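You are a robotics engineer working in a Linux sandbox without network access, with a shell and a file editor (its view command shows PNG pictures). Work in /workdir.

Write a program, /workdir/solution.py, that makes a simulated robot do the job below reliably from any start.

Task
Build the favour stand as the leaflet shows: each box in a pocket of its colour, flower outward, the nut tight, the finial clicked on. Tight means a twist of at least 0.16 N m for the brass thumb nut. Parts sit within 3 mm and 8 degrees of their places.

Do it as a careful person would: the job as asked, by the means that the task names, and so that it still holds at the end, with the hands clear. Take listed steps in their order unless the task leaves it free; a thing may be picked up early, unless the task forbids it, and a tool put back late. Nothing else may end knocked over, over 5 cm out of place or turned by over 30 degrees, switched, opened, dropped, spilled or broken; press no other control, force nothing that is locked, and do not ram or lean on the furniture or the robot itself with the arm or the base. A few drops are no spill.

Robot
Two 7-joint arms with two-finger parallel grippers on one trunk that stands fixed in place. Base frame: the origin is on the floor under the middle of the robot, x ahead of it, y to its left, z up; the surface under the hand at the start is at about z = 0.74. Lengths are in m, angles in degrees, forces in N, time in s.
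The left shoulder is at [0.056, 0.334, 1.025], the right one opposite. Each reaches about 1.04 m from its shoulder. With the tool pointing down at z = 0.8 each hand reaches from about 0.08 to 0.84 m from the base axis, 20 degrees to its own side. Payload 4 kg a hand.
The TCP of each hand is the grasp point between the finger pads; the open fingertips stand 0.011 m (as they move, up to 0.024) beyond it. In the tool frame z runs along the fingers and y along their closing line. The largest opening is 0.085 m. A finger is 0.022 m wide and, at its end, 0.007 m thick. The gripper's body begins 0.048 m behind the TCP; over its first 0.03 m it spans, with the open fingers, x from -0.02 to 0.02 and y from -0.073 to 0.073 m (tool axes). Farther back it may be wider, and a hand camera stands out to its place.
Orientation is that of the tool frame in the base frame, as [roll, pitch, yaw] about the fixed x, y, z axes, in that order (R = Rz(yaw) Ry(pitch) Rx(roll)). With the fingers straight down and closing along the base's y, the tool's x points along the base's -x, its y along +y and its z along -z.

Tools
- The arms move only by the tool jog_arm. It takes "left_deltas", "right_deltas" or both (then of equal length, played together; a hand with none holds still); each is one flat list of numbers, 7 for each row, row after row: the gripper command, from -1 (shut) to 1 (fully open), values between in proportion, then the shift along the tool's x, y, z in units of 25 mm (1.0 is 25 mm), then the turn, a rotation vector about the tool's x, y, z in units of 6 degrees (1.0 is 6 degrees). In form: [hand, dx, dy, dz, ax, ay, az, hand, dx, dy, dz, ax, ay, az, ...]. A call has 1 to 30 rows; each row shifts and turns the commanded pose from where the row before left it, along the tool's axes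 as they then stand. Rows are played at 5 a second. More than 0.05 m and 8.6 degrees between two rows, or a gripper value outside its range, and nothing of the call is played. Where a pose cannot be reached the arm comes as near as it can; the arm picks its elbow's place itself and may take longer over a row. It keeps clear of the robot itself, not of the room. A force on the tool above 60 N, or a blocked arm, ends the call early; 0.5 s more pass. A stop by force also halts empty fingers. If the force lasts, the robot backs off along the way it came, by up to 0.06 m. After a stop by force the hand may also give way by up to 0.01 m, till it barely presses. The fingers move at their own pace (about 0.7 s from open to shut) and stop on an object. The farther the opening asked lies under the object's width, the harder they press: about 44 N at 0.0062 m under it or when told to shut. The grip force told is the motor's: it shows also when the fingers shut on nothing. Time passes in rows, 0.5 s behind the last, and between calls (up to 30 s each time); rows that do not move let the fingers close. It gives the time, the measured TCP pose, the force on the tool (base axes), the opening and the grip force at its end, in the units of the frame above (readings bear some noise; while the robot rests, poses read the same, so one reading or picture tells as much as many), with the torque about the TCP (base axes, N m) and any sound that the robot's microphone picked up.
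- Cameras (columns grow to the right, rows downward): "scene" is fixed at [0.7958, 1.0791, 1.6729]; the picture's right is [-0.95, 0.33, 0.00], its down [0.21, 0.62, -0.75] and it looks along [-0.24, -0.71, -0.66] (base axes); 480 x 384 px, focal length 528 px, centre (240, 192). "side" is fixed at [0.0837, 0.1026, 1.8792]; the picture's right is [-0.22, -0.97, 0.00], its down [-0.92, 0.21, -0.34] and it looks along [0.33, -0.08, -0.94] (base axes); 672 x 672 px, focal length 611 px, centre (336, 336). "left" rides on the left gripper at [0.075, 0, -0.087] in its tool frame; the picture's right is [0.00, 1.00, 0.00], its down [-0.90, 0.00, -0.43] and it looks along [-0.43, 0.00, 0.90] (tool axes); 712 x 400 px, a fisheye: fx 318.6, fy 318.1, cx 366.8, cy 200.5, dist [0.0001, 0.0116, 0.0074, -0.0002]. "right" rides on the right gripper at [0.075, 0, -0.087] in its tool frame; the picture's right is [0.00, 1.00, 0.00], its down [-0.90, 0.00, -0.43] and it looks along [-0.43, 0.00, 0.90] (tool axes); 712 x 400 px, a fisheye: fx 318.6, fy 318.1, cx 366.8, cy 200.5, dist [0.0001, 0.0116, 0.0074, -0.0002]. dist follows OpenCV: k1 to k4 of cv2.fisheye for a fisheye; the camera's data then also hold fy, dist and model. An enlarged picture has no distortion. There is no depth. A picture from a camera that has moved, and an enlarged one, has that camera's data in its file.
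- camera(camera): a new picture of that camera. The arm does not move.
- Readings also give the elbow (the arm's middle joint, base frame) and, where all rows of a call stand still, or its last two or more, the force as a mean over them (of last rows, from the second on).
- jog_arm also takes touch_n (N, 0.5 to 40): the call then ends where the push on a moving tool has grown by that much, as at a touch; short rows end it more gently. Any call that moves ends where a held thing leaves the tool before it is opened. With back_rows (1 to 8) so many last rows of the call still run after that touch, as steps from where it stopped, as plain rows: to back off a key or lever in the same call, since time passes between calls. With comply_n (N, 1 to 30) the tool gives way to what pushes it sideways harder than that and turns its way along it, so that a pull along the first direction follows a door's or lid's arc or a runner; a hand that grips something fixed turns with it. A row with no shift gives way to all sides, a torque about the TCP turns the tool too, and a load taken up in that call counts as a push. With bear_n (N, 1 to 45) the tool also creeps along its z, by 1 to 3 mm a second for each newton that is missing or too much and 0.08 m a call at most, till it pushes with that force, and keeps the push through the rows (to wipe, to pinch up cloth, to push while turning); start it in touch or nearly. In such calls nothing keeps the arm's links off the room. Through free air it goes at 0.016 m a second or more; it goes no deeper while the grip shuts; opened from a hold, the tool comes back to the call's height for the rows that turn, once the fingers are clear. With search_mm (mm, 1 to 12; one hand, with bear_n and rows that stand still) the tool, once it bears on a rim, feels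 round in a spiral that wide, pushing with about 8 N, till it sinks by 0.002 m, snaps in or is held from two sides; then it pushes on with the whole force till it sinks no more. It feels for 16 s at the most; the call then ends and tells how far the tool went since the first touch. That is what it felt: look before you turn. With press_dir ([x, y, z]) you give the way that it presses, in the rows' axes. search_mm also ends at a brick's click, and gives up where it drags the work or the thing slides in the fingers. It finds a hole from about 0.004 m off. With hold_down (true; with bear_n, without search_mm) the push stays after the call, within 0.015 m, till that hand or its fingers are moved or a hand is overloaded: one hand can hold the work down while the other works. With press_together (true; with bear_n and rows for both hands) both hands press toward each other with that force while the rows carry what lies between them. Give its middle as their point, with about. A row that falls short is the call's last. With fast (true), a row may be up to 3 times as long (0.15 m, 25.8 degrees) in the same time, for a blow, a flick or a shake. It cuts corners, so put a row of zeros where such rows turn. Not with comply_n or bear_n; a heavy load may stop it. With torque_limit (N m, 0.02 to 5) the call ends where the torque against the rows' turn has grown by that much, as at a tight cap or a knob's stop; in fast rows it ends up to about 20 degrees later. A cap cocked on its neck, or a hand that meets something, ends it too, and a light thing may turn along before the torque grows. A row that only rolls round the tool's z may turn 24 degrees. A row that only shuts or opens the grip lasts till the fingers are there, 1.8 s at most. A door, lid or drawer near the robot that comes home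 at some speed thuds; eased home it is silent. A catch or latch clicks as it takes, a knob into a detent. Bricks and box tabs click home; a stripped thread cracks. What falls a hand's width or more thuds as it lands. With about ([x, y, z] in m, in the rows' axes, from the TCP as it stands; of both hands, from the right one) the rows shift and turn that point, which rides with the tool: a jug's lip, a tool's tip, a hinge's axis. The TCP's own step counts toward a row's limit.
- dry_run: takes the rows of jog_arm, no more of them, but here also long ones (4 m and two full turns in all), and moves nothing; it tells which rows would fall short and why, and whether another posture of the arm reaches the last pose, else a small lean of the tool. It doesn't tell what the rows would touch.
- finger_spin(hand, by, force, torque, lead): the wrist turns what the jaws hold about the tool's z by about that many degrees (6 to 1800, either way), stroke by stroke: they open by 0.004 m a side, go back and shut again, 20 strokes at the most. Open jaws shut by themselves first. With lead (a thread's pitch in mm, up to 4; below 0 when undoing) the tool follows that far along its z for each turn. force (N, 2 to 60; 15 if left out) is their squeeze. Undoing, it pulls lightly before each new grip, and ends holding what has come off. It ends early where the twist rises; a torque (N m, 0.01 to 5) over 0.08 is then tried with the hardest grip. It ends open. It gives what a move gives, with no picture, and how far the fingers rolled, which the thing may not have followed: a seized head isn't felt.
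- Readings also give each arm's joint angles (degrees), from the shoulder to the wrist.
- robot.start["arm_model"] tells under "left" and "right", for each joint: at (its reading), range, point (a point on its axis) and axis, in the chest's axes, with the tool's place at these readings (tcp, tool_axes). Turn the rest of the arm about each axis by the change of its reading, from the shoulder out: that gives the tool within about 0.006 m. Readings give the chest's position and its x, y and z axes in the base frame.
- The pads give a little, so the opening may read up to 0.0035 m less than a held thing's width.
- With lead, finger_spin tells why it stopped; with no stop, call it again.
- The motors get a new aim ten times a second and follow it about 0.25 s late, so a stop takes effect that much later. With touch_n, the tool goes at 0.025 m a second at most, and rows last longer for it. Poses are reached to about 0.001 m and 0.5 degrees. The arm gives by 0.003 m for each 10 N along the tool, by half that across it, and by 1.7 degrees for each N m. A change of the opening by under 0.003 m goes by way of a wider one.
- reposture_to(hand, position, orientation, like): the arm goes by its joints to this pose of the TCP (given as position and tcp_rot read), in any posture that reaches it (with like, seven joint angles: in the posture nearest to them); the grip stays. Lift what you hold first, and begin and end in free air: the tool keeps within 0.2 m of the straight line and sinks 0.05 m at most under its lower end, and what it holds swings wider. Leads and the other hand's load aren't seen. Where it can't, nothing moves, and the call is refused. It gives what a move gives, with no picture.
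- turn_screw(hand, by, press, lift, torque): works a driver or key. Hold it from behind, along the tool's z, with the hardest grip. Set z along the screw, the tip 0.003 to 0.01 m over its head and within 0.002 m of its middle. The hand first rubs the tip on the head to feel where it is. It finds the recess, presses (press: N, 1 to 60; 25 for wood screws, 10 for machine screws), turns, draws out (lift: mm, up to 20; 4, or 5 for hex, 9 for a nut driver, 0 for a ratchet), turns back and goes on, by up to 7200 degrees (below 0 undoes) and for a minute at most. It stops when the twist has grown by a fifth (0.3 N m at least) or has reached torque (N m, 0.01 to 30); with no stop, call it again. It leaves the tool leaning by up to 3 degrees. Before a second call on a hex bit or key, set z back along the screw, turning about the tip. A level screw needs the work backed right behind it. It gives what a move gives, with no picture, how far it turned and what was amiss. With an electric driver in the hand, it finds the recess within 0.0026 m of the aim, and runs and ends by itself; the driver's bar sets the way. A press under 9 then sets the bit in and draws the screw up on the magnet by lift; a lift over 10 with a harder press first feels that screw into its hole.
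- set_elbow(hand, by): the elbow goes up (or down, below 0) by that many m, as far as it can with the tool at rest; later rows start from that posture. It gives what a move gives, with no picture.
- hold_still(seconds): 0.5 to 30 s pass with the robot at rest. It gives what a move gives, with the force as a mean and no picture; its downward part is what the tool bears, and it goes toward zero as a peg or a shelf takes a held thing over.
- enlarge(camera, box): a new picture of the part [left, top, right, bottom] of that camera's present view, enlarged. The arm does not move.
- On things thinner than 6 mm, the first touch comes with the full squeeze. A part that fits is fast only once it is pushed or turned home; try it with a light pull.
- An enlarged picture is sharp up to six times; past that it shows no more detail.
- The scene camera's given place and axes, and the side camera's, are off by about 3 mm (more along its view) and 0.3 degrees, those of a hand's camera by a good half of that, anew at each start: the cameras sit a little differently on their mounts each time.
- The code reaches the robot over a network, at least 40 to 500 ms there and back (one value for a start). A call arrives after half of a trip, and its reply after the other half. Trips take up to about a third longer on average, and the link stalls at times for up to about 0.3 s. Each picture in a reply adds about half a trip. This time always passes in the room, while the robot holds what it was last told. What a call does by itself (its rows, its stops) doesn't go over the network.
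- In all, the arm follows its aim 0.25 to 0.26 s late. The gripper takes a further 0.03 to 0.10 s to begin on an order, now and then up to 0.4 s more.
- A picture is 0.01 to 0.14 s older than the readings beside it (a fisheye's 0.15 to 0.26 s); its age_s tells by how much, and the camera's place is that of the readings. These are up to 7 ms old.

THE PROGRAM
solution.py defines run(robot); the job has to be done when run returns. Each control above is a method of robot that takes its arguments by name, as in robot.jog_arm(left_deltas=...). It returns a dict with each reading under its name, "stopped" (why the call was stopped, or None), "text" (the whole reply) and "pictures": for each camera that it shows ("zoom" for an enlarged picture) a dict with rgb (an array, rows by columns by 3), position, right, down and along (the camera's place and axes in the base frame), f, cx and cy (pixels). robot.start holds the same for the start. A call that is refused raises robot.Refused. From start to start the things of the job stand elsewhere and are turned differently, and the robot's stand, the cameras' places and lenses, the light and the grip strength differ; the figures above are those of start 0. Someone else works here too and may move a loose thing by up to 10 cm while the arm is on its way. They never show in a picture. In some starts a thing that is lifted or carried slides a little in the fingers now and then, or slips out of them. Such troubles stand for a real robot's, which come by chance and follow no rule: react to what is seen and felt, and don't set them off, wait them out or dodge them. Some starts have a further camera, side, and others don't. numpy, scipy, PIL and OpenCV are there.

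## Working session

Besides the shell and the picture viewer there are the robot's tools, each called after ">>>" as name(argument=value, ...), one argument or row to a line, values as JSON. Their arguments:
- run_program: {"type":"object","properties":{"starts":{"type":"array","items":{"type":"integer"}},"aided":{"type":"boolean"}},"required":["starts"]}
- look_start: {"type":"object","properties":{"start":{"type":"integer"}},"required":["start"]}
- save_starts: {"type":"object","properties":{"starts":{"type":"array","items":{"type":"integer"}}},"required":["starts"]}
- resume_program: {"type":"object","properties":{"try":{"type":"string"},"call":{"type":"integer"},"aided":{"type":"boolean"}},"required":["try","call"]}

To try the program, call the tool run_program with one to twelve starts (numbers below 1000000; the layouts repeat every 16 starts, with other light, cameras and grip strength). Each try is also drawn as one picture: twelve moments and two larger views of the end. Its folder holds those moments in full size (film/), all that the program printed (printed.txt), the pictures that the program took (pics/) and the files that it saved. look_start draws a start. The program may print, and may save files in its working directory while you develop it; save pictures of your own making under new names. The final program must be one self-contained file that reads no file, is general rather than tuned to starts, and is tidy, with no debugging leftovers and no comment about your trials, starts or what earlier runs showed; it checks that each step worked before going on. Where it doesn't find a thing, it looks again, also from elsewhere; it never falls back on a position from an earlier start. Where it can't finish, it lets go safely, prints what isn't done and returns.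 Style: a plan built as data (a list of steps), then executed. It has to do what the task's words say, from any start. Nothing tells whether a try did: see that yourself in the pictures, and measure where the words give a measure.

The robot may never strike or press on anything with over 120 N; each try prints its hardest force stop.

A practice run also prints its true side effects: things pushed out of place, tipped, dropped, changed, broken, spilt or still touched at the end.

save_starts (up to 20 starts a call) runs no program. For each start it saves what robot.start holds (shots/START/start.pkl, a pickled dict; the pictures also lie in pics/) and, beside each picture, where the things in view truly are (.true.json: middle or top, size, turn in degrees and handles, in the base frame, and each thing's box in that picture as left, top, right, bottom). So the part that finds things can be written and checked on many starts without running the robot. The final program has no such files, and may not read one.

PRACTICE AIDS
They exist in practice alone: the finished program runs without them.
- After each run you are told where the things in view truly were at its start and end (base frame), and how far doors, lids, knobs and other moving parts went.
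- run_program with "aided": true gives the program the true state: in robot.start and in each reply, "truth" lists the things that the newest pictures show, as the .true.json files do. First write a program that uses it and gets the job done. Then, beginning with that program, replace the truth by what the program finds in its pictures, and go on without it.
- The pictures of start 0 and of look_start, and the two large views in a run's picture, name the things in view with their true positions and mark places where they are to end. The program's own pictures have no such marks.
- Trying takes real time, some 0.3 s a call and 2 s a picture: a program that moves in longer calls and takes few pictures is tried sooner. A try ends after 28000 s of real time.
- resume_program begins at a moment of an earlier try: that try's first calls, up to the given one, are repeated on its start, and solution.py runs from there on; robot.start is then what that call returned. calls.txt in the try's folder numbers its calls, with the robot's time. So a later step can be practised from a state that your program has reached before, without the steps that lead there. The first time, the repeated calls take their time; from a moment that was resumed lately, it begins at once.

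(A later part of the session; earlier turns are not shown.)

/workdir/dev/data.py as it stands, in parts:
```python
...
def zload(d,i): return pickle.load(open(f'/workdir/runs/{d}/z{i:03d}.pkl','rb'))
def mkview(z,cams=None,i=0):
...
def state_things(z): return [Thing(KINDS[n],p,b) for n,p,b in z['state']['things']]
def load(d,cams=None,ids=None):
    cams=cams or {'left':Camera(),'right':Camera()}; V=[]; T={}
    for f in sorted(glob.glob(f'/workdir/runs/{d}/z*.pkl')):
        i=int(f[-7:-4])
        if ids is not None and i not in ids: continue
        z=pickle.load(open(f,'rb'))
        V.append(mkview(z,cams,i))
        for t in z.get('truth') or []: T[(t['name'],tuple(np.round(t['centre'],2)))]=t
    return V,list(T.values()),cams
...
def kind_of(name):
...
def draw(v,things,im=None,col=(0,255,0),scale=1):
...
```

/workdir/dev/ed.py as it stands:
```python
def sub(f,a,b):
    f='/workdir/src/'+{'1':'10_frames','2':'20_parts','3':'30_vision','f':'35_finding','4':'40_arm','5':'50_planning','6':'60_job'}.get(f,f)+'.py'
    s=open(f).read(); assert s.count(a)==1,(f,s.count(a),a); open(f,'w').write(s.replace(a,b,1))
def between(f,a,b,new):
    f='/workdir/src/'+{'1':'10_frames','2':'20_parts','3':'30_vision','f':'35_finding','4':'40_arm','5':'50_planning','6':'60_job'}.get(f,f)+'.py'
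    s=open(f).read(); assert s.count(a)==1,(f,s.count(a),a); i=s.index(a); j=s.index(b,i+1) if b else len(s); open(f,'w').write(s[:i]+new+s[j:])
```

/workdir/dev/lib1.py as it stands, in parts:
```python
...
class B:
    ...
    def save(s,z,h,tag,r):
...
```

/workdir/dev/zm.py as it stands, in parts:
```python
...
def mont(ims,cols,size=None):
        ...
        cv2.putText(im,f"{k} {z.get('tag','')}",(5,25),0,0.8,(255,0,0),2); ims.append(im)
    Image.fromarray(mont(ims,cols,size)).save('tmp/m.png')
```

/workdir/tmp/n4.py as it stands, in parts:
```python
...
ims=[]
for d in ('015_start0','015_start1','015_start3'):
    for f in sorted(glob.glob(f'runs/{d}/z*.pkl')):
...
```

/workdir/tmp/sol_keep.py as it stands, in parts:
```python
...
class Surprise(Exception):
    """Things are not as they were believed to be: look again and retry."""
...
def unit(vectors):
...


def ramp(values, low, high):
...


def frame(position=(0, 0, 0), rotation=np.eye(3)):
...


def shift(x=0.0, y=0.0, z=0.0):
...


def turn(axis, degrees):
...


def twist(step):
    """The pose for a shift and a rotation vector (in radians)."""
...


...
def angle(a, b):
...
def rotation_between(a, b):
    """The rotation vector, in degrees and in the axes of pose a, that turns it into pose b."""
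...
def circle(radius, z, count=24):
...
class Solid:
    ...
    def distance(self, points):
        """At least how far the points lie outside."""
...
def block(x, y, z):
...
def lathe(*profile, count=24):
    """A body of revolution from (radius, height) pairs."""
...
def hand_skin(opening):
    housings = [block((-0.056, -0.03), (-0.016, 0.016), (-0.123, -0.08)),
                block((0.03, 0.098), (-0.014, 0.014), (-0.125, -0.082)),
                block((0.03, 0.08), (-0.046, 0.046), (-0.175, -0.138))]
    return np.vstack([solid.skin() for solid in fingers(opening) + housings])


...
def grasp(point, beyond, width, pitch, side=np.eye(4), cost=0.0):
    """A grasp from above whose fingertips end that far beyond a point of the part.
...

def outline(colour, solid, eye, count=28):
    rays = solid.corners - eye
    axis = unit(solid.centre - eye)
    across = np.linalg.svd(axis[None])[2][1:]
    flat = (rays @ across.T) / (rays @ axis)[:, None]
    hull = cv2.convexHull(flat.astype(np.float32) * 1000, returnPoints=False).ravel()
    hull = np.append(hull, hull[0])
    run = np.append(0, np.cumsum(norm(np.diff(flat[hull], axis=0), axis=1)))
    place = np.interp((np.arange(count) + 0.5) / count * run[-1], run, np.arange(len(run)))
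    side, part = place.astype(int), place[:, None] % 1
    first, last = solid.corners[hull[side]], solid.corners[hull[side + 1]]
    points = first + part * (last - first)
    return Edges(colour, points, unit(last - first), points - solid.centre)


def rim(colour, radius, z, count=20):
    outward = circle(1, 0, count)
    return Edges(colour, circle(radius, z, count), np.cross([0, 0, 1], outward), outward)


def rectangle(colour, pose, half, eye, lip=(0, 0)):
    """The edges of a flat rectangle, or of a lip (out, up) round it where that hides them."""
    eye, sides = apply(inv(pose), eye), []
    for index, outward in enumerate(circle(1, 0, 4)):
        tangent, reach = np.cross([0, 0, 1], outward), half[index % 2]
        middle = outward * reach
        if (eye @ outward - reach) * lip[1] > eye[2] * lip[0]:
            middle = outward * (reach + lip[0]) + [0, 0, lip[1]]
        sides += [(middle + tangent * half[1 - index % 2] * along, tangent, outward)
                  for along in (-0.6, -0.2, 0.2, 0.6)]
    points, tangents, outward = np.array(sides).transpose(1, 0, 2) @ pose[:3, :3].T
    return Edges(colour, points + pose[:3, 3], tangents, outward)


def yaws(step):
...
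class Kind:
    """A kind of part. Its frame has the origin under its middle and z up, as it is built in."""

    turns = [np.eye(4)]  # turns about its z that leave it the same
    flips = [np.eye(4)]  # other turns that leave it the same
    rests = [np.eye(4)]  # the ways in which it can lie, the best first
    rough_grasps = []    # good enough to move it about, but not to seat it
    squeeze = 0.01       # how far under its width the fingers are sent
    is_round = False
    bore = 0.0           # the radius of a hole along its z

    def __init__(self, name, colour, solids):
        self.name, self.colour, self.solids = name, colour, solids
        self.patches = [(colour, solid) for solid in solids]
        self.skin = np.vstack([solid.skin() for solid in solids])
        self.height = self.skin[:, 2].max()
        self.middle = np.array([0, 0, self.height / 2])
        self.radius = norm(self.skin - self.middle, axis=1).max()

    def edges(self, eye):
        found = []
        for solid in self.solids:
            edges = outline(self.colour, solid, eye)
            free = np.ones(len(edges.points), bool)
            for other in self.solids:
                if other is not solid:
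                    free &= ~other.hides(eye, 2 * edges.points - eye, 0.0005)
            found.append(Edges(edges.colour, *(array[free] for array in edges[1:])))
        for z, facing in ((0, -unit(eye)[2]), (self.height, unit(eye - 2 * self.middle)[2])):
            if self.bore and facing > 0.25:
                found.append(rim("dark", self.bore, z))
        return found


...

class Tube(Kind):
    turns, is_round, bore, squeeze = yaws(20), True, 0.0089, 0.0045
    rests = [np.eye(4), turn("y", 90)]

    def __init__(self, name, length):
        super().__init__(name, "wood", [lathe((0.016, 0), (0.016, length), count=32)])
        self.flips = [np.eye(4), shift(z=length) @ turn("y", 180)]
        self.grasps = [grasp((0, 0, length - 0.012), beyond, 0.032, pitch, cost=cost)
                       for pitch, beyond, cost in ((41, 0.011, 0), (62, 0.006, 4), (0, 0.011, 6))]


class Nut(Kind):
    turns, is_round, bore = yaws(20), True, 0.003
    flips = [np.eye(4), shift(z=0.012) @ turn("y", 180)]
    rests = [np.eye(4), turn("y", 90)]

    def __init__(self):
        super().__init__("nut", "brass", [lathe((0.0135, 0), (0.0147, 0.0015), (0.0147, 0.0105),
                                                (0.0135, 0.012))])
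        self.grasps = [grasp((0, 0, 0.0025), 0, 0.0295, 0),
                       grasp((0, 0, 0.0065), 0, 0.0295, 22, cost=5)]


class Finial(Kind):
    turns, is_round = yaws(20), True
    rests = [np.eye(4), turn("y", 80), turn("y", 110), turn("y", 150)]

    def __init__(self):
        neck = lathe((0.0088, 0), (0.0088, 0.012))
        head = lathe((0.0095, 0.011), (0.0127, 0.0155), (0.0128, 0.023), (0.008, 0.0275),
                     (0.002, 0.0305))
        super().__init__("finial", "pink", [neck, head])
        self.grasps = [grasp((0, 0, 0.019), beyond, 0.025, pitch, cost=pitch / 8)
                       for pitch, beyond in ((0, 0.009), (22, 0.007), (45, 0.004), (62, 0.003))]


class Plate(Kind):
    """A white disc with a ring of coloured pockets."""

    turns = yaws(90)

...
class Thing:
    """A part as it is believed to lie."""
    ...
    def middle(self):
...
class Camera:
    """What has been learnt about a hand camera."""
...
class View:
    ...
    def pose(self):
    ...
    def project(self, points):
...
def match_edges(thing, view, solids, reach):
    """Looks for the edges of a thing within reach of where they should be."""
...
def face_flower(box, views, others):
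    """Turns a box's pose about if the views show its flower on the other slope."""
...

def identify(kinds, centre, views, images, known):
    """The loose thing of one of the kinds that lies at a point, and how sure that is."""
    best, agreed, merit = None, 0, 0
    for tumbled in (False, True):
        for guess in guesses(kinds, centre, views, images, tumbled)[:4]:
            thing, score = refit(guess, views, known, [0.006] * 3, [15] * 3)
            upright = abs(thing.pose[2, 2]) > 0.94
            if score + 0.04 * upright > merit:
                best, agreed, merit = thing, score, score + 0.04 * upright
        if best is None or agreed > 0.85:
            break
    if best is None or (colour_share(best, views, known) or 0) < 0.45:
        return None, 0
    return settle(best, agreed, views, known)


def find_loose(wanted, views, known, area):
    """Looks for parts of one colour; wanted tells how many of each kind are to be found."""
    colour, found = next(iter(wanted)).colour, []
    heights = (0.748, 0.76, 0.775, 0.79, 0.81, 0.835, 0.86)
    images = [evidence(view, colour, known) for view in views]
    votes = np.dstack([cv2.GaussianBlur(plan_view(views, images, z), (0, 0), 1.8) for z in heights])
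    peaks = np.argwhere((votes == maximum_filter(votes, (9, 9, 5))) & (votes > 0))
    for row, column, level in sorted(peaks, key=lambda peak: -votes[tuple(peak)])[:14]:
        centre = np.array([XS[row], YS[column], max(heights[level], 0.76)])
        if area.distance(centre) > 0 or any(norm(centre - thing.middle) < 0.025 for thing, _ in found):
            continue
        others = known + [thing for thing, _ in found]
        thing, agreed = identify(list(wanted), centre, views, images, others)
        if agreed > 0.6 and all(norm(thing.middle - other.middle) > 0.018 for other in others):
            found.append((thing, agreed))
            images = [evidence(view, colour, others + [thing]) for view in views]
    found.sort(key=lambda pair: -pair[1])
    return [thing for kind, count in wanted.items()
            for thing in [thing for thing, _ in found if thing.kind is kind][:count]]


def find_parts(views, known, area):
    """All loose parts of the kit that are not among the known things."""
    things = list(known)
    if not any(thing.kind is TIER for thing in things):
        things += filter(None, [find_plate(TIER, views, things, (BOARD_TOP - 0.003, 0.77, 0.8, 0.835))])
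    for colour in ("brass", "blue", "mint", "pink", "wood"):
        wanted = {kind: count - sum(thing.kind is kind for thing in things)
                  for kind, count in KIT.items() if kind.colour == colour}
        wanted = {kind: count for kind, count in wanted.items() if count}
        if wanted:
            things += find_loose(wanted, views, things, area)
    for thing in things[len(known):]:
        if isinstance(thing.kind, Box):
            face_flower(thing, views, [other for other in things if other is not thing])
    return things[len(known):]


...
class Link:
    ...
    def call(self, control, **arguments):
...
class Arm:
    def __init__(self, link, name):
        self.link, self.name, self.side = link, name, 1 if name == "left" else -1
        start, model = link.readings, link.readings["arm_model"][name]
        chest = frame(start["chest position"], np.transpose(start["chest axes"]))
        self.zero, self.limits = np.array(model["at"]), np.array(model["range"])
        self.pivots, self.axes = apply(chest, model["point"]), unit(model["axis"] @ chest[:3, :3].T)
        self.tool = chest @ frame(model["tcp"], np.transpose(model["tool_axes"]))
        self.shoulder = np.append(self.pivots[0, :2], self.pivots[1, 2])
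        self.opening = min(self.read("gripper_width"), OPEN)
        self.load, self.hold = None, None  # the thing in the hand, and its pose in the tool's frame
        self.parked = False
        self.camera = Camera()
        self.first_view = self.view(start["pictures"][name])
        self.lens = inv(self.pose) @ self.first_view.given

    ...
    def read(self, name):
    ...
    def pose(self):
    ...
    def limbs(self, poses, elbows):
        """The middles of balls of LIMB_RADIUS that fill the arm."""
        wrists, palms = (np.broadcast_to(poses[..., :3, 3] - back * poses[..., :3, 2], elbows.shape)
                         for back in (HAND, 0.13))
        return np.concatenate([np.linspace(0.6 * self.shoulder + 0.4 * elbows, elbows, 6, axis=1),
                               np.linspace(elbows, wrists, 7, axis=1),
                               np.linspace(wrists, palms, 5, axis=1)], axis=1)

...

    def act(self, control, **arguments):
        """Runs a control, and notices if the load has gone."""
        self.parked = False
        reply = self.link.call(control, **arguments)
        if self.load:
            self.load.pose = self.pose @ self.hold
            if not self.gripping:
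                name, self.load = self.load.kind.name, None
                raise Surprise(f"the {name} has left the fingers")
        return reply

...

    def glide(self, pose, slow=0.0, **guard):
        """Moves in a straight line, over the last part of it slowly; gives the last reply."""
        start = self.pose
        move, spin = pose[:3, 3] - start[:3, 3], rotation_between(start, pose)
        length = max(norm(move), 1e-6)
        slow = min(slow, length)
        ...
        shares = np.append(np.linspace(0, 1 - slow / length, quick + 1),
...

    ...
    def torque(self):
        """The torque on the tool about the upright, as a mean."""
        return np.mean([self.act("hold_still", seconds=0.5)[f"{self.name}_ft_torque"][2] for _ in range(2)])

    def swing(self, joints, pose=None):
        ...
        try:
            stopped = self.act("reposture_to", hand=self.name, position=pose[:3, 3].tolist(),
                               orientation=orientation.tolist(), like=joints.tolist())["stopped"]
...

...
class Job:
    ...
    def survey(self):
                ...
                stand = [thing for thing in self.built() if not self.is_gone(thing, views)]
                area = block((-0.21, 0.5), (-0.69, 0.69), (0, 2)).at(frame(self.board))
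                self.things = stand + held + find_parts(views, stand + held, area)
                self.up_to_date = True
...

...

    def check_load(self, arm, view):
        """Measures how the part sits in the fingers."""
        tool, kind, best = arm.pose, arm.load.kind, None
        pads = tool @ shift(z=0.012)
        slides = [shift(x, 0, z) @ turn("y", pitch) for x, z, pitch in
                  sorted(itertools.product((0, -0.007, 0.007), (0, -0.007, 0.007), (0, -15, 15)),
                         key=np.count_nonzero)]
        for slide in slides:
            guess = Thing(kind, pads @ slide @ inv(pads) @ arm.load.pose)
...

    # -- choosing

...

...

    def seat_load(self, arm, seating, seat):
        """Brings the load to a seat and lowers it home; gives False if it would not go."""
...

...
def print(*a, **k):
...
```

```bash
cd /workdir; cat > tmp/ed1.py <<'E'
from ed import *
# --- parts
sub('2','''    is_round = False
    bore = 0.0           # the radius of a hole along its z
''','''    is_round = False
''')
sub('2','''        for z, facing in ((0, -unit(eye)[2]), (self.height, unit(eye - 2 * self.middle)[2])):
            if self.bore and facing > 0.25:
                found.append(rim("dark", self.bore, z))
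        return found
''','''        return found
''')
sub('2','''            found.append(Edges(edges.colour, *(array[free] for array in edges[1:])))
''','''            found.append(only(edges, free))
''')
sub('2','''def outline(colour, solid, eye, count=28):''','''def only(edges, chosen):
    return Edges(edges.colour, *(array[chosen] for array in edges[1:]))


def outline(colour, solid, eye, count=28):''')
between('2','class Tube(Kind):','class Finial','''class Tube(Kind):
    turns, is_round, squeeze = yaws(20), True, 0.0045
    rests = [np.eye(4), turn("y", 90)]
    bore, chamfer = 0.00925, 0.001

    def __init__(self, name, length):
        super().__init__(name, "wood", [lathe((0.016, 0), (0.016, length), count=32)])
        self.flips = [np.eye(4), shift(z=length) @ turn("y", 180)]
        # With the first grasp the camera looks down the bore.
        self.grasps = [grasp((0, 0, length - 0.012), beyond, 0.032, pitch, cost=cost)
                       for pitch, beyond, cost in ((41, 0.011, 0), (62, 0.006, 4), (0, 0.011, 6))]

    def edges(self, eye):
        found = super().edges(eye)
        near = self.height * (eye[2] > 0)
        inward = np.sign(self.height / 2 - near)
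        if -inward * unit(eye - [0, 0, near])[2] > 0.25:
            found.append(rim("dark", self.bore + self.chamfer, near, 12))
            found.append(rim("dark", self.bore, near + inward * self.chamfer, 12))
            far = rim("dark", self.bore, self.height - near - inward * self.chamfer)
            rays = far.points - eye
            at_mouth = eye + rays * (near - eye[2]) / rays[:, 2:]
            found.append(only(far._replace(outward=-far.outward),
                              norm(at_mouth[:, :2], axis=1) < self.bore - 0.001))
        return found


class Nut(Kind):
    turns, is_round = yaws(30), True
    flips = [np.eye(4), shift(z=0.01) @ turn("y", 180)]
    rests = [np.eye(4), turn("y", 90) @ turn("z", 15)]

    def __init__(self):
        super().__init__("nut", "brass", [lathe((0.0148, 0), (0.0153, 0.0006), (0.0153, 0.0094),
                                                (0.0148, 0.01), count=12)])
        self.grasps = [grasp((0, 0, tip), 0, 0.0296, pitch, turn("z", 15), pitch / 4)
                       for tip, pitch in ((0.0025, 0), (0.0065, 22))]


''')
# --- hand
sub('1','''    housings = [block(''','''    housings = [lathe((0.04, -0.16), (0.04, -0.095), count=12),
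                block(''')
sub('4','''for back in (HAND, 0.13))''','''for back in (HAND, 0.17))''')
# --- commanded pose
sub('4','''        self.parked = False
        self.camera = Camera()''','''        self.aim = self.pose  # the commanded pose, from which rows start
        self.parked = False
        self.camera = Camera()''')
between('4','    def act(self','    def glide','''    def act(self, control, aim=None, **arguments):
        """Runs a control that should end at the aim, and notices if the load has gone."""
        self.parked = False
        reply = self.link.call(control, **arguments)
        arrived = aim is not None and not reply["stopped"] and norm((aim - self.pose)[:3, 3]) < 0.003
        self.aim = aim if arrived else self.pose
        if self.load:
            self.load.pose = self.pose @ self.hold
            if not self.gripping:
                name, self.load = self.load.kind.name, None
                raise Surprise(f"the {name} has left the fingers")
        return reply

    def jog(self, rows, **guard):
        """Plays rows of a shift and a turn in the tool's axes; gives the last reply."""
        command = float(np.clip(2 * self.opening / OPEN - 1, -1, 1))
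        for first in range(0, len(rows), 30):
            aim, deltas = self.aim, []
            for row in np.array(rows[first:first + 30], float):
                aim = aim @ twist([*row[:3], *np.radians(row[3:])])
                deltas += [command, *(row / [0.025, 0.025, 0.025, 6, 6, 6]).tolist()]
            reply = self.act("jog_arm", None if "bear_n" in guard else aim,
                             **{f"{self.name}_deltas": deltas}, **guard)
            if reply["stopped"]:
                break
        return reply

''')
sub('4','''        start = self.pose
        move, spin''','''        start = self.aim
        move, spin''')
sub('4','''self.act("hold_still", seconds=0.5)''','''self.act("hold_still", self.aim, seconds=0.5)''')
sub('4','''stopped = self.act("reposture_to", hand''','''stopped = self.act("reposture_to", pose, hand''')
# --- finding on the rod
sub('f','''    heights = (0.748, 0.76, 0.775, 0.79, 0.81, 0.835, 0.86)
''','''    heights = np.array([0.748, 0.76, 0.775, 0.79, 0.81, 0.835, 0.86, 0.885, 0.91, 0.935])
''')
between('f','''    peaks = np.argwhere((votes''','''        others = known +''','''    peaks = np.argwhere((votes == maximum_filter(votes, (9, 9, 5))) & (votes > 0))
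    rows, columns, levels = peaks[np.argsort(-votes[tuple(peaks.T)])].T
    centres = np.column_stack([XS[rows], YS[columns], heights[levels].clip(min=0.76)])
    for centre in centres[np.min([part.distance(centres) for part in area], axis=0) <= 0][:14]:
        if any(norm(centre - thing.middle) < 0.025 for thing, _ in found):
            continue
''')
sub('f','(BOARD_TOP - 0.003, 0.77, 0.8, 0.835))])','(0.745, 0.77, 0.8, 0.835, 0.87, 0.9))])')
sub('6','''                area = block((-0.21, 0.5), (-0.69, 0.69), (0, 2)).at(frame(self.board))
''','''                area = [block((-0.21, 0.5), (-0.69, 0.69), (0, 0.87)).at(frame(self.board)),
                        lathe((0.03, 0), (0.03, 0.2)).at(stand[0].pose)]
''')
E
dev/py tmp/ed1.py; cat > tmp/n5.py <<'E'
from data import *
import glob
from zm import mont
from PIL import Image
ims=[]
class A: pass
for d in ('015_start0','015_start1','015_start3'):
    for f in sorted(glob.glob(f'runs/{d}/z*.pkl')):
        z=pickle.load(open(f,'rb'))
        if z.get('model')=='fisheye' or not z['state'] or 'seat_load' not in z['tag']: continue
        T=state_things(z); ld=z['state']['arms'][z['hand']]['load']
        if ld is None or not isinstance(T[ld].kind,(Tube,Nut)): continue
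        v=mkview(z); t=T[ld]; pads=z['tcp']@shift(z=0.012); out=[]
        for pitch,x in ((0,0),(10,0),(-10,0),(0,.005),(0,-.005)):
            g=Thing(t.kind,pads@shift(x)@turn('y',pitch)@inv(pads)@t.pose)
            r=fit([g],[v],[],pads,(0.002,0.0005,0.002),(1,5,8 if t.kind is NUT else 1),COARSE[1:]); g.pose=r.motion@g.pose
            m=inv(pads)@g.pose@inv(t.pose)@pads
            out.append(f"{(m[:3,3]*1e3).round(1)} p{rotation_between(np.eye(4),m)[1]:.1f} t{angle(g.pose[:3,2],[0,0,1]):.1f} s{r.support:.2f}")
            if not pitch and not x: im=draw(v,[g]); cv2.putText(im,d[-1]+' '+f[-7:-4],(5,30),0,1,(255,0,0),2); ims.append(im)
        tr=[x for x in z['truth'] or [] if kind_of(x['name']) is t.kind]
        print(d[-1],f[-7:-4],t.kind.name,' | '.join(out), [(x['centre'],x['tilt']) for x in tr], g.middle.round(4))
Image.fromarray(mont(ims[:8],4,480)).save('tmp/m.png')
E
dev/py tmp/n5.py
```

```text
0 063 long pillar [-1.3  2.   0.3] p0.0 t0.2 s0.93 | [-0.4  1.8  1.2] p7.1 t7.2 s0.71 | [-2.   2.1 -0.4] p-6.0 t6.1 s0.77 | [-1.3  2.   0.1] p0.0 t0.2 s0.93 | [-1.4  2.   0.4] p0.1 t0.2 s0.93 [([0.603, -0.021, 0.986], 0)] [ 0.6031 -0.0213  0.9841]
0 072 short collar [-0.4  0.1  0.9] p0.3 t0.3 s0.94 | [-0.4  0.1  0.9] p0.3 t0.3 s0.94 | [-0.4  0.1  0.8] p0.3 t0.3 s0.94 | [-0.3  0.   0.8] p0.3 t0.3 s0.94 | [-0.5  0.1  1. ] p0.3 t0.3 s0.94 [([0.601, -0.02, 0.97], 0)] [ 0.6007 -0.0207  0.9681]
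0 077 nut [-0.5 -0.1 -2. ] p-1.4 t1.6 s0.99 | [-0.5 -0.2 -2.5] p-0.1 t0.3 s0.99 | [-0.5 -0.2 -1.5] p-3.2 t3.4 s0.99 | [-0.3 -0.4 -2.6] p-0.7 t0.9 s0.99 | [-0.6 -0.2 -1.9] p-1.4 t1.6 s0.99 [] [ 0.6014 -0.0213  0.9559]
0 079 nut [-1.   0.1 -0.6] p5.6 t5.6 s0.98 | [-1.1  0.1 -0.7] p6.6 t6.7 s0.99 | [-1.2 -0.   0.5] p2.5 t2.7 s0.93 | [-0.8  0.1 -1. ] p6.2 t6.3 s0.93 | [-1.2  0.1 -0.3] p5.5 t5.5 s0.99 [] [ 0.6037 -0.0234  0.954 ]
0 081 nut [-1.2  0.1 -0. ] p5.2 t5.2 s0.98 | [-1.1 -0.  -0.6] p7.3 t7.3 s0.98 | [-1.3 -0.   0.3] p3.9 t4.0 s0.93 | [-0.9 -0.1 -0.5] p5.8 t5.9 s0.94 | [-1.4 -0.   0.2] p4.8 t4.8 s0.98 [] [ 0.6046 -0.0215  0.9539]
1 049 long pillar [-1.5 -0.3  0.8] p-0.1 t0.4 s0.89 | [-0.3  0.3  1.8] p8.3 t8.9 s0.70 | [-2.3 -0.2  0. ] p-7.1 t6.9 s0.69 | [-1.4 -0.3  0.6] p-0.1 t0.4 s0.90 | [-1.6 -0.3  0.9] p-0.1 t0.4 s0.89 [([0.414, -0.061, 0.987], 0)] [ 0.4142 -0.062   0.985 ]
1 058 short collar [-1.3 -0.6 -0. ] p-0.6 t0.6 s0.93 | [-1.3 -0.6  0. ] p-0.6 t0.6 s0.93 | [-1.3 -0.6 -0. ] p-0.6 t0.6 s0.93 | [-1.3 -0.6 -0.1] p-0.6 t0.6 s0.93 | [-1.4 -0.6  0.1] p-0.6 t0.6 s0.93 [([0.414, -0.061, 0.97], 0)] [ 0.4145 -0.0622  0.9683]
1 063 nut [-1.1 -0.4  0.2] p3.5 t3.7 s1.00 | [-0.9 -0.5 -0.3] p4.8 t4.9 s1.00 | [-1.2 -0.3  0.7] p2.3 t2.6 s1.00 | [-0.9 -0.4 -0.3] p4.3 t4.5 s1.00 | [-1.3 -0.5  0.6] p3.0 t3.1 s1.00 [] [ 0.4148 -0.0623  0.954 ]
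3 049 long pillar [-0.1 -0.   1.9] p0.0 t0.8 s0.86 | [0.9 0.1 2.4] p6.1 t6.3 s0.65 | [-0.  -0.   0.8] p-3.4 t3.3 s0.72 | [ 0.  -0.   1.8] p0.0 t0.8 s0.86 | [-0.2 -0.1  2.1] p0.1 t0.8 s0.86 [([0.518, -0.06, 0.988], 1)] [ 0.517  -0.0596  0.9857]
3 058 short collar [-0.  -0.4  1.9] p-0.0 t0.2 s0.79 | [-0.  -0.4  1.9] p-0.0 t0.2 s0.77 | [-0.3 -0.3  1.2] p-4.3 t4.4 s0.84 | [ 0.1 -0.4  1.8] p-0.1 t0.2 s0.79 | [-0.1 -0.4  2. ] p-0.0 t0.2 s0.78 [([0.517, -0.059, 0.97], 0)] [ 0.516  -0.059   0.9686]
3 060 short collar [-0.2  0.3  1.5] p-1.6 t1.9 s0.83 | [-0.2  0.3  1.6] p-1.5 t1.8 s0.83 | [-0.2  0.3  1.5] p-1.6 t1.9 s0.83 | [-0.1  0.3  1.3] p-1.6 t1.9 s0.84 | [-0.3  0.3  1.7] p-1.6 t1.8 s0.83 [([0.515, -0.06, 0.972], 2)] [ 0.5147 -0.06    0.9701]
3 065 nut [ 0.2 -0.2 -3. ] p-2.6 t2.4 s0.99 | [ 0.4 -0.3 -3.8] p-0.7 t0.5 s0.99 | [-0.1 -0.  -2.2] p-5.0 t4.8 s0.99 | [-1.6  0.6 -6.5] p45.4 t45.4 s0.58 | [-0.1 -0.3 -2.6] p-3.3 t3.1 s0.99 [] [ 0.5153 -0.0579  0.9574]
3 067 nut [-0.7  0.1 -0.3] p5.7 t5.8 s0.95 | [-0.3 -0.1 -1.2] p8.1 t8.2 s0.97 | [-0.9 -0.1  0.1] p4.6 t4.6 s0.94 | [-0.9  0.4  0.3] p4.6 t4.6 s0.95 | [-0.9 -0.1  0.2] p5.1 t5.2 s0.95 [] [ 0.5135 -0.0571  0.9554]
3 069 nut [-0.8 -0.1 -1.1] p6.1 t5.8 s0.89 | [-0.5 -0.  -1.7] p7.8 t7.5 s0.96 | [-1.5 -0.3  1.9] p-3.9 t4.2 s0.81 | [-0.6 -0.2 -1.2] p6.1 t5.9 s0.98 | [-1.2 -0.2 -0.1] p3.5 t3.3 s0.90 [] [ 0.5138 -0.057   0.9551]Traceback (most recent call last):
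  File "/workdir/tmp/ed1.py", line 62, in <module>
    sub('1','''    housings = [block(''','''    housings = [lathe((0.04, -0.16), (0.04, -0.095), count=12),
    ~~~^^^^^^^^^^^^^^^^^^^^^^^^^^^^^^^^^^^^^^^^^^^^^^^^^^^^^^^^^^^^^^^^^^^^^^^^^^^^^^^^^^^^^^^^^^^^^^^^^^^^
                    block(''')
                    ^^^^^^^^^^
  File "/workdir/dev/ed.py", line 3, in sub
    s=open(f).read(); assert s.count(a)==1,(f,s.count(a),a); open(f,'w').write(s.replace(a,b,1))
                             ^^^^^^^^^^^^^
AssertionError: ('/workdir/src/10_frames.py', 0, '    housings = [block(')
```

```bash
cd /workdir; python - <<'E'
s=open('tmp/ed1.py').read()
i=s.index('# --- hand'); s='from ed import *\n'+s[i:].replace("sub('1','''    housings","sub('2','''    housings")
open('tmp/ed1.py','w').write(s)
E
dev/py tmp/ed1.py; cat >> dev/data.py <<'E'
def drawm(v,t,solids=(),reach=0.001,im=None):
    im=v.picture['rgb'].copy() if im is None else im
    m=match_edges(t,v,list(solids),reach)
    if m:
        ok=(abs(m.offsets)<np.hypot(1.2*m.pixel,0.0007))*ramp(m.contrast,0.15,0.45)
        for p,q,o in zip(v.project(m.points),v.project(m.points+m.normals*m.offsets[:,None]),ok):
            col=(int(255*(1-o)),int(255*o),0)
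            cv2.line(im,tuple(p.round().astype(int)),tuple(q.round().astype(int)),(0,0,255),1); cv2.circle(im,tuple(p.round().astype(int)),2,col,-1)
    return im
E
sed -i 's/im=draw(v,\[g\]);/im=drawm(v,g)[100:560,130:590].copy();/' tmp/n5.py; sed -i 's/(Tube,Nut))/(Tube,))/' tmp/n5.py; dev/py tmp/n5.py >/dev/null
```

```text
(no output)
```

View /workdir/tmp/m.png

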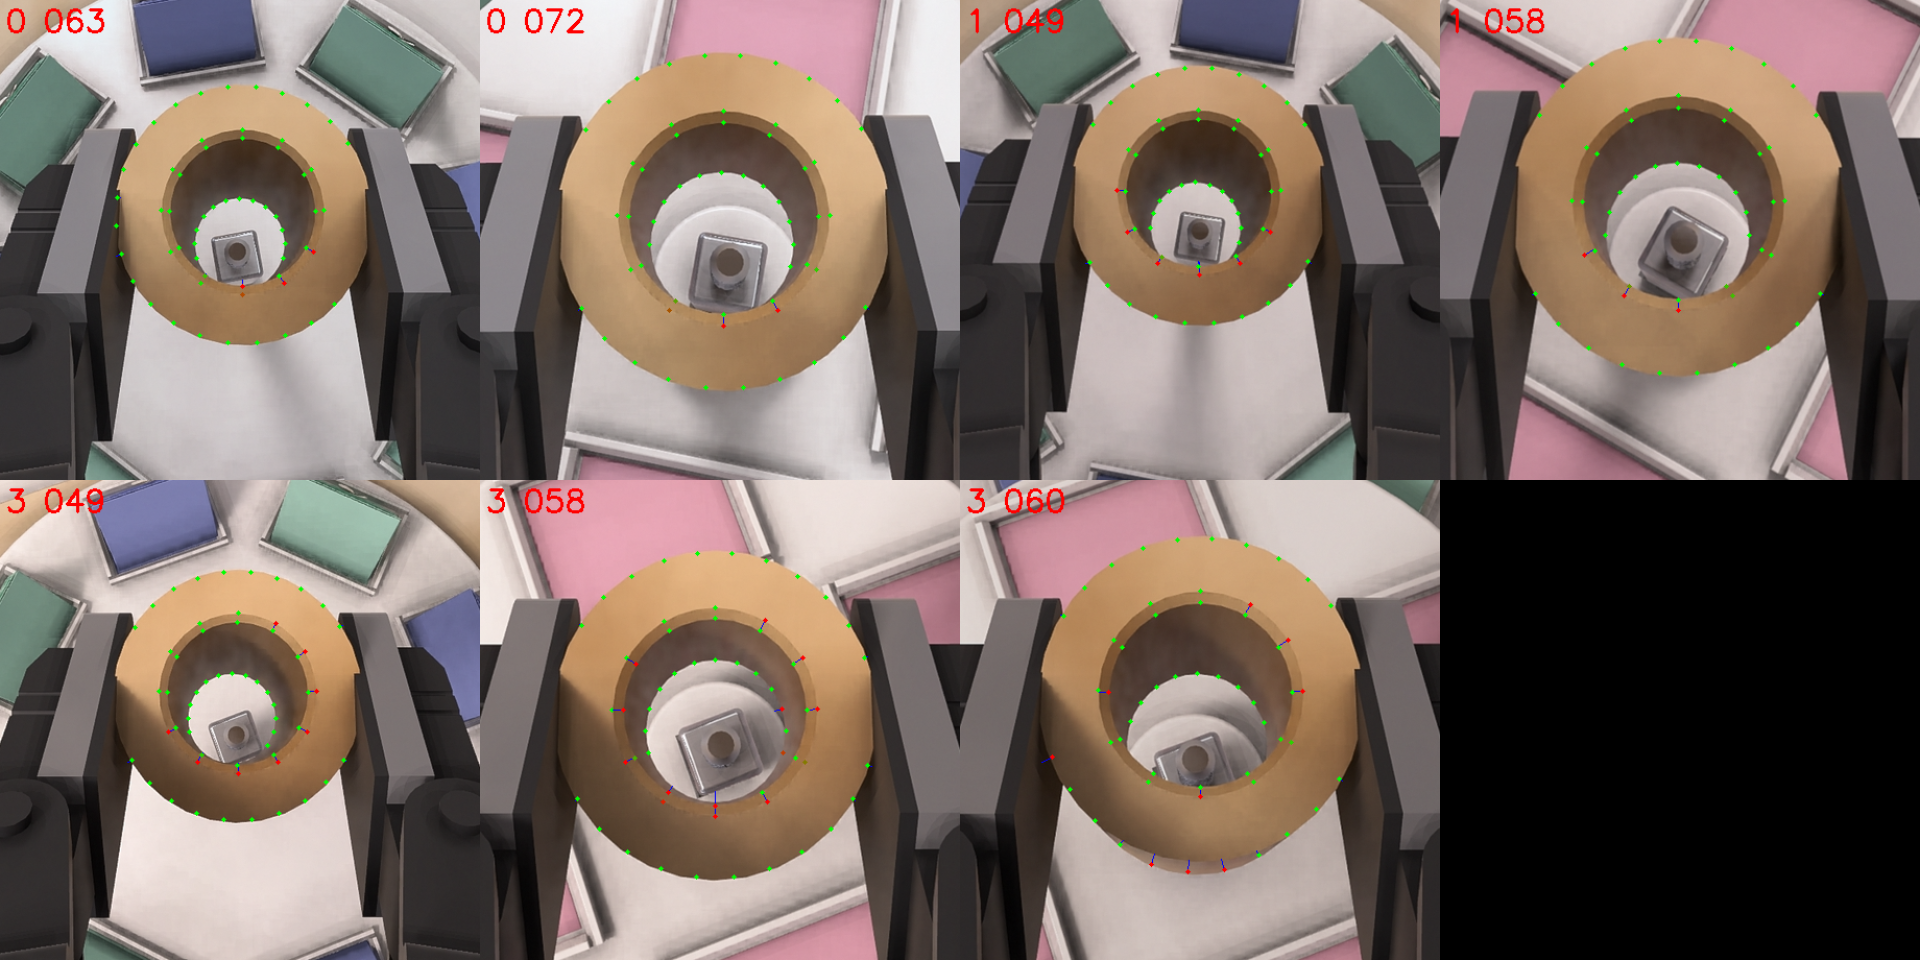

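```bash
cd /workdir; cat > tmp/ed2.py <<'E'
from ed import *
between('2','''        near = self.height * (eye[2] > 0)''','''class Nut''','''        near, far = sorted((self.chamfer, self.height - self.chamfer), key=lambda z: abs(z - eye[2]))
        if unit(eye - [0, 0, near])[2] * np.sign(near - far) > 0.25:
            mouth, way_out = rim("wood", -self.bore, near), rim("dark", -self.bore, far, 32)
            rays = way_out.points - eye
            at_mouth = eye + rays * (near - eye[2]) / rays[:, 2:]
            found += [mouth, only(way_out, norm(at_mouth[:, :2], axis=1) < self.bore - 0.001)]
        return found


''')
between('2','def rim(','def rectangle','''def rim(colour, radius, z, count=20):
    """The edge of a hole, with the colour round it."""
    inward = -circle(1, 0, count)
    return Edges(colour, circle(radius, z, count), np.cross([0, 0, 1], inward), inward)


''')
sub('2','rim("wood", -self.bore, near), rim("dark", -self.bore, far, 32)','rim("wood", self.bore, near), rim("dark", self.bore, far, 32)')
between('6','    def check_load','    # -- choosing','''    def check_load(self, arm, view):
        """Measures how the part sits in the fingers; gives False if it is not made out."""
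        seen, agreed = find_in_hand(arm.load, arm.pose, view)
        if agreed > 0.5:
            arm.load.pose, arm.hold = seen.pose, inv(arm.pose) @ seen.pose
        return agreed > 0.5

''')
sub('f','''def identify(''','''def find_in_hand(thing, tool, view):
    """A copy of a held thing, which may have slid between the pads, and how well the view supports it."""
    pads, best, agreed = tool @ shift(z=0.012), thing, 0
    slides = itertools.product((0, -0.007, 0.007), (0, -0.007, 0.007), (0, -6, 6, -13, 13, -24, 24))
    for x, z, pitch in sorted(slides, key=lambda slide: np.count_nonzero(slide[:2])):
        guess = Thing(thing.kind, pads @ shift(x, 0, z) @ turn("y", pitch) @ inv(pads) @ thing.pose)
        result = fit([guess], [view], [], pads, (0.002, 0.001, 0.002), (1, 3, 2), COARSE[1:])
        if result.support > agreed + 0.03:
            best, agreed = Thing(thing.kind, result.motion @ guess.pose), result.support
        if agreed > 0.88:
            break
    if isinstance(thing.kind, Box):
        face_flower(best, [view], [])
    return best, agreed


def identify(''')
E
dev/py tmp/ed2.py; cat > tmp/n6.py <<'E'
from data import *
import glob
rng=np.random.default_rng(0)
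kinds=eval(sys.argv[1]); dirs=sys.argv[2:]
for d in dirs:
    for f in sorted(glob.glob(f'runs/{d}/z*.pkl')):
        z=pickle.load(open(f,'rb'))
        if not z['state'] or 'seat_load' not in z['tag']: continue
        T=state_things(z); ld=z['state']['arms'][z['hand']]['load']
        if ld is None or not isinstance(T[ld].kind,kinds): continue
        if (z.get('model')=='fisheye')!=isinstance(T[ld].kind,Box): continue
        v=mkview(z); t=T[ld]; pads=z['tcp']@shift(z=0.012); out=[]; t0=time.time()
        ref,s=find_in_hand(t,z['tcp'],v); dt=time.time()-t0
        for k in range(6):
            x,zz,p=rng.uniform(-1,1,3)*[0.009,0.009,22]
            g,s2=find_in_hand(Thing(t.kind,pads@shift(x,0,zz)@turn('y',p)@inv(pads)@ref.pose),z['tcp'],v)
            out.append(f"{norm((g.pose-ref.pose)[:2,3])*1e3:.1f}/{(g.pose-ref.pose)[2,3]*1e3:.1f}/{angle(g.pose[:3,2],ref.pose[:3,2]):.0f}/{s2:.2f}")
        print(d[-2:],f[-7:-4],t.kind.name[:6],f"d{norm(ref.middle-t.middle)*1e3:.1f} t{angle(ref.pose[:3,2],[0,0,1]):.1f} s{s:.2f} {dt:.1f}s :",' '.join(out))
E
dev/py tmp/n6.py "(Tube,Nut,Tier)" 015_start0 015_start1 015_start3;  dev/py tmp/n6.py Box 015_start3
```

```text
t0 063 long p d2.6 t0.1 s0.99 0.0s : 0.0/0.1/0/0.99 0.1/-1.1/0/0.94 0.0/-0.1/0/0.99 0.4/0.2/0/0.99 0.0/0.3/0/0.99 0.1/-0.4/0/0.99
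t0 067 upper  d0.7 t0.2 s1.00 0.0s : 0.0/-0.0/0/1.00 0.0/-0.3/0/1.00 0.1/-0.1/4/1.00 0.0/0.1/0/1.00 0.0/0.2/0/1.00 0.0/0.1/0/1.00
t0 072 short  d1.2 t0.4 s1.00 0.0s : 0.0/-0.2/0/1.00 0.0/-0.1/0/1.00 0.0/0.1/0/1.00 0.0/0.2/0/1.00 0.1/-0.3/0/1.00 0.0/-0.2/0/1.00
t0 077 nut d2.3 t1.1 s0.99 0.0s : 0.4/0.5/1/0.94 2.6/-2.2/18/0.95 2.7/-2.4/11/0.94 1.3/1.5/3/0.99 1.9/-2.2/5/0.99 1.3/1.4/4/0.98
t0 079 nut d0.6 t4.2 s0.98 0.0s : 0.5/-1.0/1/0.98 1.7/2.7/7/0.93 1.5/2.3/6/0.99 1.2/1.9/5/0.98 0.6/0.8/3/0.99 2.2/3.6/8/0.94
t0 081 nut d0.8 t4.1 s0.98 0.0s : 1.5/-0.7/23/0.92 1.2/-2.0/4/0.93 0.6/1.0/5/0.98 0.9/-1.1/6/0.94 1.5/-2.1/8/0.96 1.7/2.8/7/0.93
t1 049 long p d2.0 t0.4 s0.98 0.0s : 0.1/-0.4/0/0.98 0.1/-0.5/0/0.98 0.0/-0.0/0/0.98 0.1/-0.5/0/0.98 0.0/-0.1/0/0.98 0.0/0.1/0/0.98
t1 053 upper  d1.1 t0.5 s1.00 0.0s : 0.1/2.3/3/1.00 0.1/-0.6/1/1.00 0.1/1.0/2/1.00 0.1/-0.9/1/1.00 0.1/0.7/1/1.00 0.0/0.7/1/1.00
t1 058 short  d1.7 t0.4 s1.00 0.0s : 0.0/-0.2/0/1.00 0.0/0.1/0/1.00 0.0/-0.2/0/1.00 0.0/0.1/0/1.00 0.0/0.2/0/1.00 3.2/0.5/5/0.89
t1 063 nut d1.0 t2.8 s1.00 0.0s : 0.6/-0.8/0/1.00 2.2/2.7/6/1.00 0.4/-0.5/1/1.00 0.8/-1.0/3/1.00 1.4/-1.8/4/1.00 3.9/-4.9/12/1.00
t3 049 long p d2.2 t0.9 s0.96 0.0s : 0.3/0.0/0/0.98 0.0/-0.1/0/0.96 0.1/-0.4/0/0.96 0.0/0.2/0/0.96 0.0/0.2/0/0.96 0.0/0.3/0/0.96
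t3 053 upper  d0.5 t0.9 s1.00 0.0s : 0.1/0.5/1/1.00 0.0/-0.1/0/1.00 0.9/-3.1/7/0.90 0.1/-0.5/1/1.00 0.0/-0.1/0/1.00 0.1/0.4/1/1.00
t3 058 short  d2.3 t0.2 s0.97 0.0s : 0.0/0.0/0/0.97 2.9/0.6/4/0.95 0.0/-0.1/0/0.97 2.8/0.8/4/0.94 0.0/0.1/0/0.97 0.0/-0.1/0/0.97
t3 060 short  d1.5 t1.7 s0.93 0.0s : 0.2/-0.1/0/0.91 0.0/0.0/0/0.91 0.1/-0.6/0/0.93 0.1/-0.3/0/0.93 0.0/-0.1/0/0.93 0.1/0.2/0/0.91
t3 065 nut d3.1 t2.3 s0.89 0.0s : 0.7/0.7/1/0.99 3.2/-3.3/14/0.90 0.5/-0.6/1/0.99 2.3/-2.5/8/0.95 0.7/0.7/1/0.98 3.0/-3.1/11/0.90
t3 067 nut d0.6 t4.6 s0.97 0.0s : 1.6/-2.3/8/0.98 0.7/-1.2/2/0.94 0.2/0.2/0/0.89 3.1/5.0/9/0.97 0.8/-1.0/4/0.93 1.9/2.9/6/0.94
t3 069 nut d0.7 t3.7 s0.97 0.0s : 0.8/1.3/2/0.89 0.6/-0.7/1/0.93 0.7/-1.1/4/0.97 1.2/-1.5/7/0.96 1.4/0.0/24/0.92 1.0/1.5/3/0.98
t3 023 blue b d0.9 t1.8 s0.87 0.3s : 0.7/1.6/1/0.86 1.1/-3.6/3/0.87 0.5/-1.3/1/0.87 0.6/1.2/1/0.86 1.9/2.3/0/0.85 1.8/-4.2/3/0.87
t3 026 blue b d2.2 t2.1 s0.91 0.0s : 0.8/-2.1/1/0.91 1.8/-4.9/3/0.92 0.2/-2.0/2/0.91 0.1/-0.1/0/0.91 0.5/1.5/1/0.90 0.4/1.4/1/0.91
t3 029 blue b d5.1 t1.5 s0.81 0.3s : 1.5/-6.8/4/0.78 1.3/-3.2/1/0.78 1.1/-3.3/1/0.78 1.2/-4.3/2/0.78 1.8/-7.6/4/0.77 1.8/-5.7/2/0.78
t3 032 blue b d1.7 t1.0 s1.00 0.0s : 0.3/0.8/1/1.00 1.3/3.0/3/0.95 0.4/1.6/2/1.00 0.2/-0.1/1/1.00 1.5/-3.0/3/1.00 1.5/-7.2/13/0.89
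t3 035 mint b d0.9 t0.5 s0.90 0.0s : 1.3/-3.5/3/0.90 0.7/-3.7/4/0.89 0.4/-0.2/1/0.90 0.3/-2.1/2/0.90 1.0/-3.6/3/0.90 1.6/3.2/2/0.90
t3 038 mint b d1.8 t0.2 s1.00 0.0s : 1.9/4.1/5/0.89 1.3/-6.5/12/0.89 2.0/-8.7/16/0.94 1.5/3.6/4/0.89 0.8/2.2/3/1.00 0.8/-3.6/6/1.00
t3 041 mint b d1.0 t0.2 s0.88 0.0s : 1.4/-4.3/2/0.88 1.7/-5.5/2/0.88 0.1/-0.4/0/0.88 1.7/-5.1/2/0.88 0.3/-2.5/2/0.88 0.5/1.6/1/0.89
t3 044 mint b d0.9 t0.8 s0.77 0.3s : 0.6/-1.8/2/0.79 0.9/-2.2/1/0.80 0.6/-2.0/2/0.80 1.1/-3.8/3/0.78 1.1/0.7/1/0.79 0.4/-0.3/0/0.77
```

```bash
cd /workdir; cat > tmp/n7.py <<'E'
from data import *
import glob
for d in sys.argv[1:]:
    for f in sorted(glob.glob(f'runs/{d}/z*.pkl')):
        z=pickle.load(open(f,'rb'))
        if not z['state'] or 'seat_load' not in z['tag']: continue
        T=state_things(z); ld=z['state']['arms'][z['hand']]['load']
        if ld is None or not isinstance(T[ld].kind,Box): continue
        v=mkview(z); t=T[ld]
        ref,s=find_in_hand(t,z['tcp'],v)
        tr=min([x for x in z['truth'] if kind_of(x['name']) is t.kind],key=lambda x:norm(x['centre']-t.middle))
        R=z['tcp'][:3,:3]
        print(d[-2:],f[-7:-4],z['hand'][0],t.kind.name[:5],f"pitch {angle(R[:,2],[0,0,-1]):.0f} belief-truth {((t.middle-tr['centre'])@R*1e3).round(1)} fit-truth {((ref.middle-tr['centre'])@R*1e3).round(1)} tilt fit {angle(ref.pose[:3,2],[0,0,1]):.1f} true {tr['tilt']} s{s:.2f}")
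E
dev/py tmp/n7.py 015_start0 015_start1 015_start3
```

```text
t0 023 l blue  pitch 8 belief-truth [0.3 0.6 0.6] fit-truth [-0.5  0.6  1.6] tilt fit 0.4 true 0 s0.83
t0 026 l blue  pitch 0 belief-truth [ 1.   0.3 -0.1] fit-truth [ 0.1 -0.3  1.1] tilt fit 0.7 true 0 s0.90
t0 029 l blue  pitch 8 belief-truth [-0.9 -0.1 -0. ] fit-truth [-1.1 -0.9  1.8] tilt fit 0.8 true 0 s0.89
t0 032 l blue  pitch 0 belief-truth [0.  0.3 1. ] fit-truth [-1.7 -0.9  1.9] tilt fit 0.3 true 0 s0.86
t0 035 r mint  pitch 0 belief-truth [ 0.5 -0.5 -0. ] fit-truth [-0.7 -0.2  0.7] tilt fit 0.9 true 0 s0.87
t0 038 l mint  pitch 0 belief-truth [1.2 0.7 0.5] fit-truth [-0.6  0.8  0.8] tilt fit 0.5 true 0 s0.81
t0 041 l mint  pitch 8 belief-truth [ 0.7 -0.2 -0.7] fit-truth [-0.5 -0.1 -0.2] tilt fit 1.1 true 1 s0.74
t0 044 l mint  pitch 33 belief-truth [-1.5  0.4  0.2] fit-truth [-1.2  0.2  1.8] tilt fit 1.7 true 2 s0.95
t1 023 l blue  pitch 8 belief-truth [-1.4  0.5  0.3] fit-truth [-1.3  0.2  1.2] tilt fit 0.8 true 0 s0.81
t1 026 r blue  pitch 23 belief-truth [-0.4  0.5 -0.2] fit-truth [-0.8  1.3  1.3] tilt fit 8.8 true 1 s0.87
t1 029 l blue  pitch 0 belief-truth [-0.9  0.4  0.7] fit-truth [-0.4  0.1  1.4] tilt fit 0.6 true 0 s0.92
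t1 032 l blue  pitch 8 belief-truth [-1.6 -0.2  0.2] fit-truth [-2.2  0.   0.4] tilt fit 1.2 true 1 s0.72
t1 035 r mint  pitch 8 belief-truth [-1.2  0.3  0.3] fit-truth [-0.9 -0.5  0.9] tilt fit 0.8 true 0 s0.75
t1 038 l mint  pitch 8 belief-truth [ 0.6 -0.   0.5] fit-truth [-0.2  0.3  1.4] tilt fit 0.3 true 1 s1.00
t1 041 r mint  pitch 8 belief-truth [ 0.5  0.3 -0.3] fit-truth [-0.2 -0.2  0.2] tilt fit 0.6 true 0 s1.00
t1 044 l mint  pitch 33 belief-truth [-0.5 -0.4 -0.6] fit-truth [-0.9  0.4  0.5] tilt fit 1.9 true 1 s1.00
t3 023 l blue  pitch 0 belief-truth [ 1.3  0.2 -0.3] fit-truth [0.4 0.2 0. ] tilt fit 1.8 true 1 s0.87
t3 026 l blue  pitch 0 belief-truth [-0.5 -0.4 -1.8] fit-truth [-1.  -0.9  0.3] tilt fit 2.1 true 2 s0.91
t3 029 l blue  pitch 8 belief-truth [-0.1  0.2  0. ] fit-truth [ 2.9  0.1 -4.2] tilt fit 1.5 true 0 s0.81
t3 032 l blue  pitch 8 belief-truth [ 0.9  0.1 -0.2] fit-truth [-0.4  1.   0.4] tilt fit 1.0 true 2 s1.00
t3 035 r mint  pitch 0 belief-truth [-0.9  0.1  0.1] fit-truth [-1.5 -0.   0.7] tilt fit 0.5 true 0 s0.90
t3 038 l mint  pitch 8 belief-truth [-1.   0.3  0.6] fit-truth [-2.6 -0.3  0.9] tilt fit 0.2 true 0 s1.00
t3 041 l mint  pitch 8 belief-truth [-0.9 -0.7  0.2] fit-truth [-1.8 -1.1  0.2] tilt fit 0.2 true 0 s0.88
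t3 044 l mint  pitch 0 belief-truth [-0.8 -0.5 -0.3] fit-truth [-1.4  0.1 -0.2] tilt fit 0.8 true 1 s0.77
```

```bash
cd /workdir; cat > tmp/n8.py <<'E'
from data import *
from zm import mont
from PIL import Image
ims=[]
for d,i in (('015_start3',29),('015_start1',26),('015_start1',32),('015_start0',41),('015_start3',44),('015_start0',44)):
    z=zload(d,i); T=state_things(z); t=T[z['state']['arms'][z['hand']]['load']]; v=mkview(z)
    c=v.project(t.middle).astype(int); S=3
    im=cv2.resize(v.picture['rgb'],None,fx=S,fy=S,interpolation=cv2.INTER_CUBIC)
    m=match_edges(t,v,[],0.002); ok=(abs(m.offsets)<np.hypot(1.2*m.pixel,0.0007))*ramp(m.contrast,0.15,0.45)
    for p,q,o in zip((v.project(m.points)+.5)*S,(v.project(m.points+m.normals*m.offsets[:,None])+.5)*S,ok):
        cv2.line(im,tuple(p.astype(int)),tuple(q.astype(int)),(255,255,0),1); cv2.circle(im,tuple(p.astype(int)),2,(int(255*(1-o)),int(255*o),0),-1)
    ims.append(im[max(0,(c[1]-85)*S):(c[1]+85)*S,(c[0]-100)*S:(c[0]+100)*S])
Image.fromarray(mont(ims,3)).save('tmp/m.png')
E
dev/py tmp/n8.py
```

```text
(no output)
```

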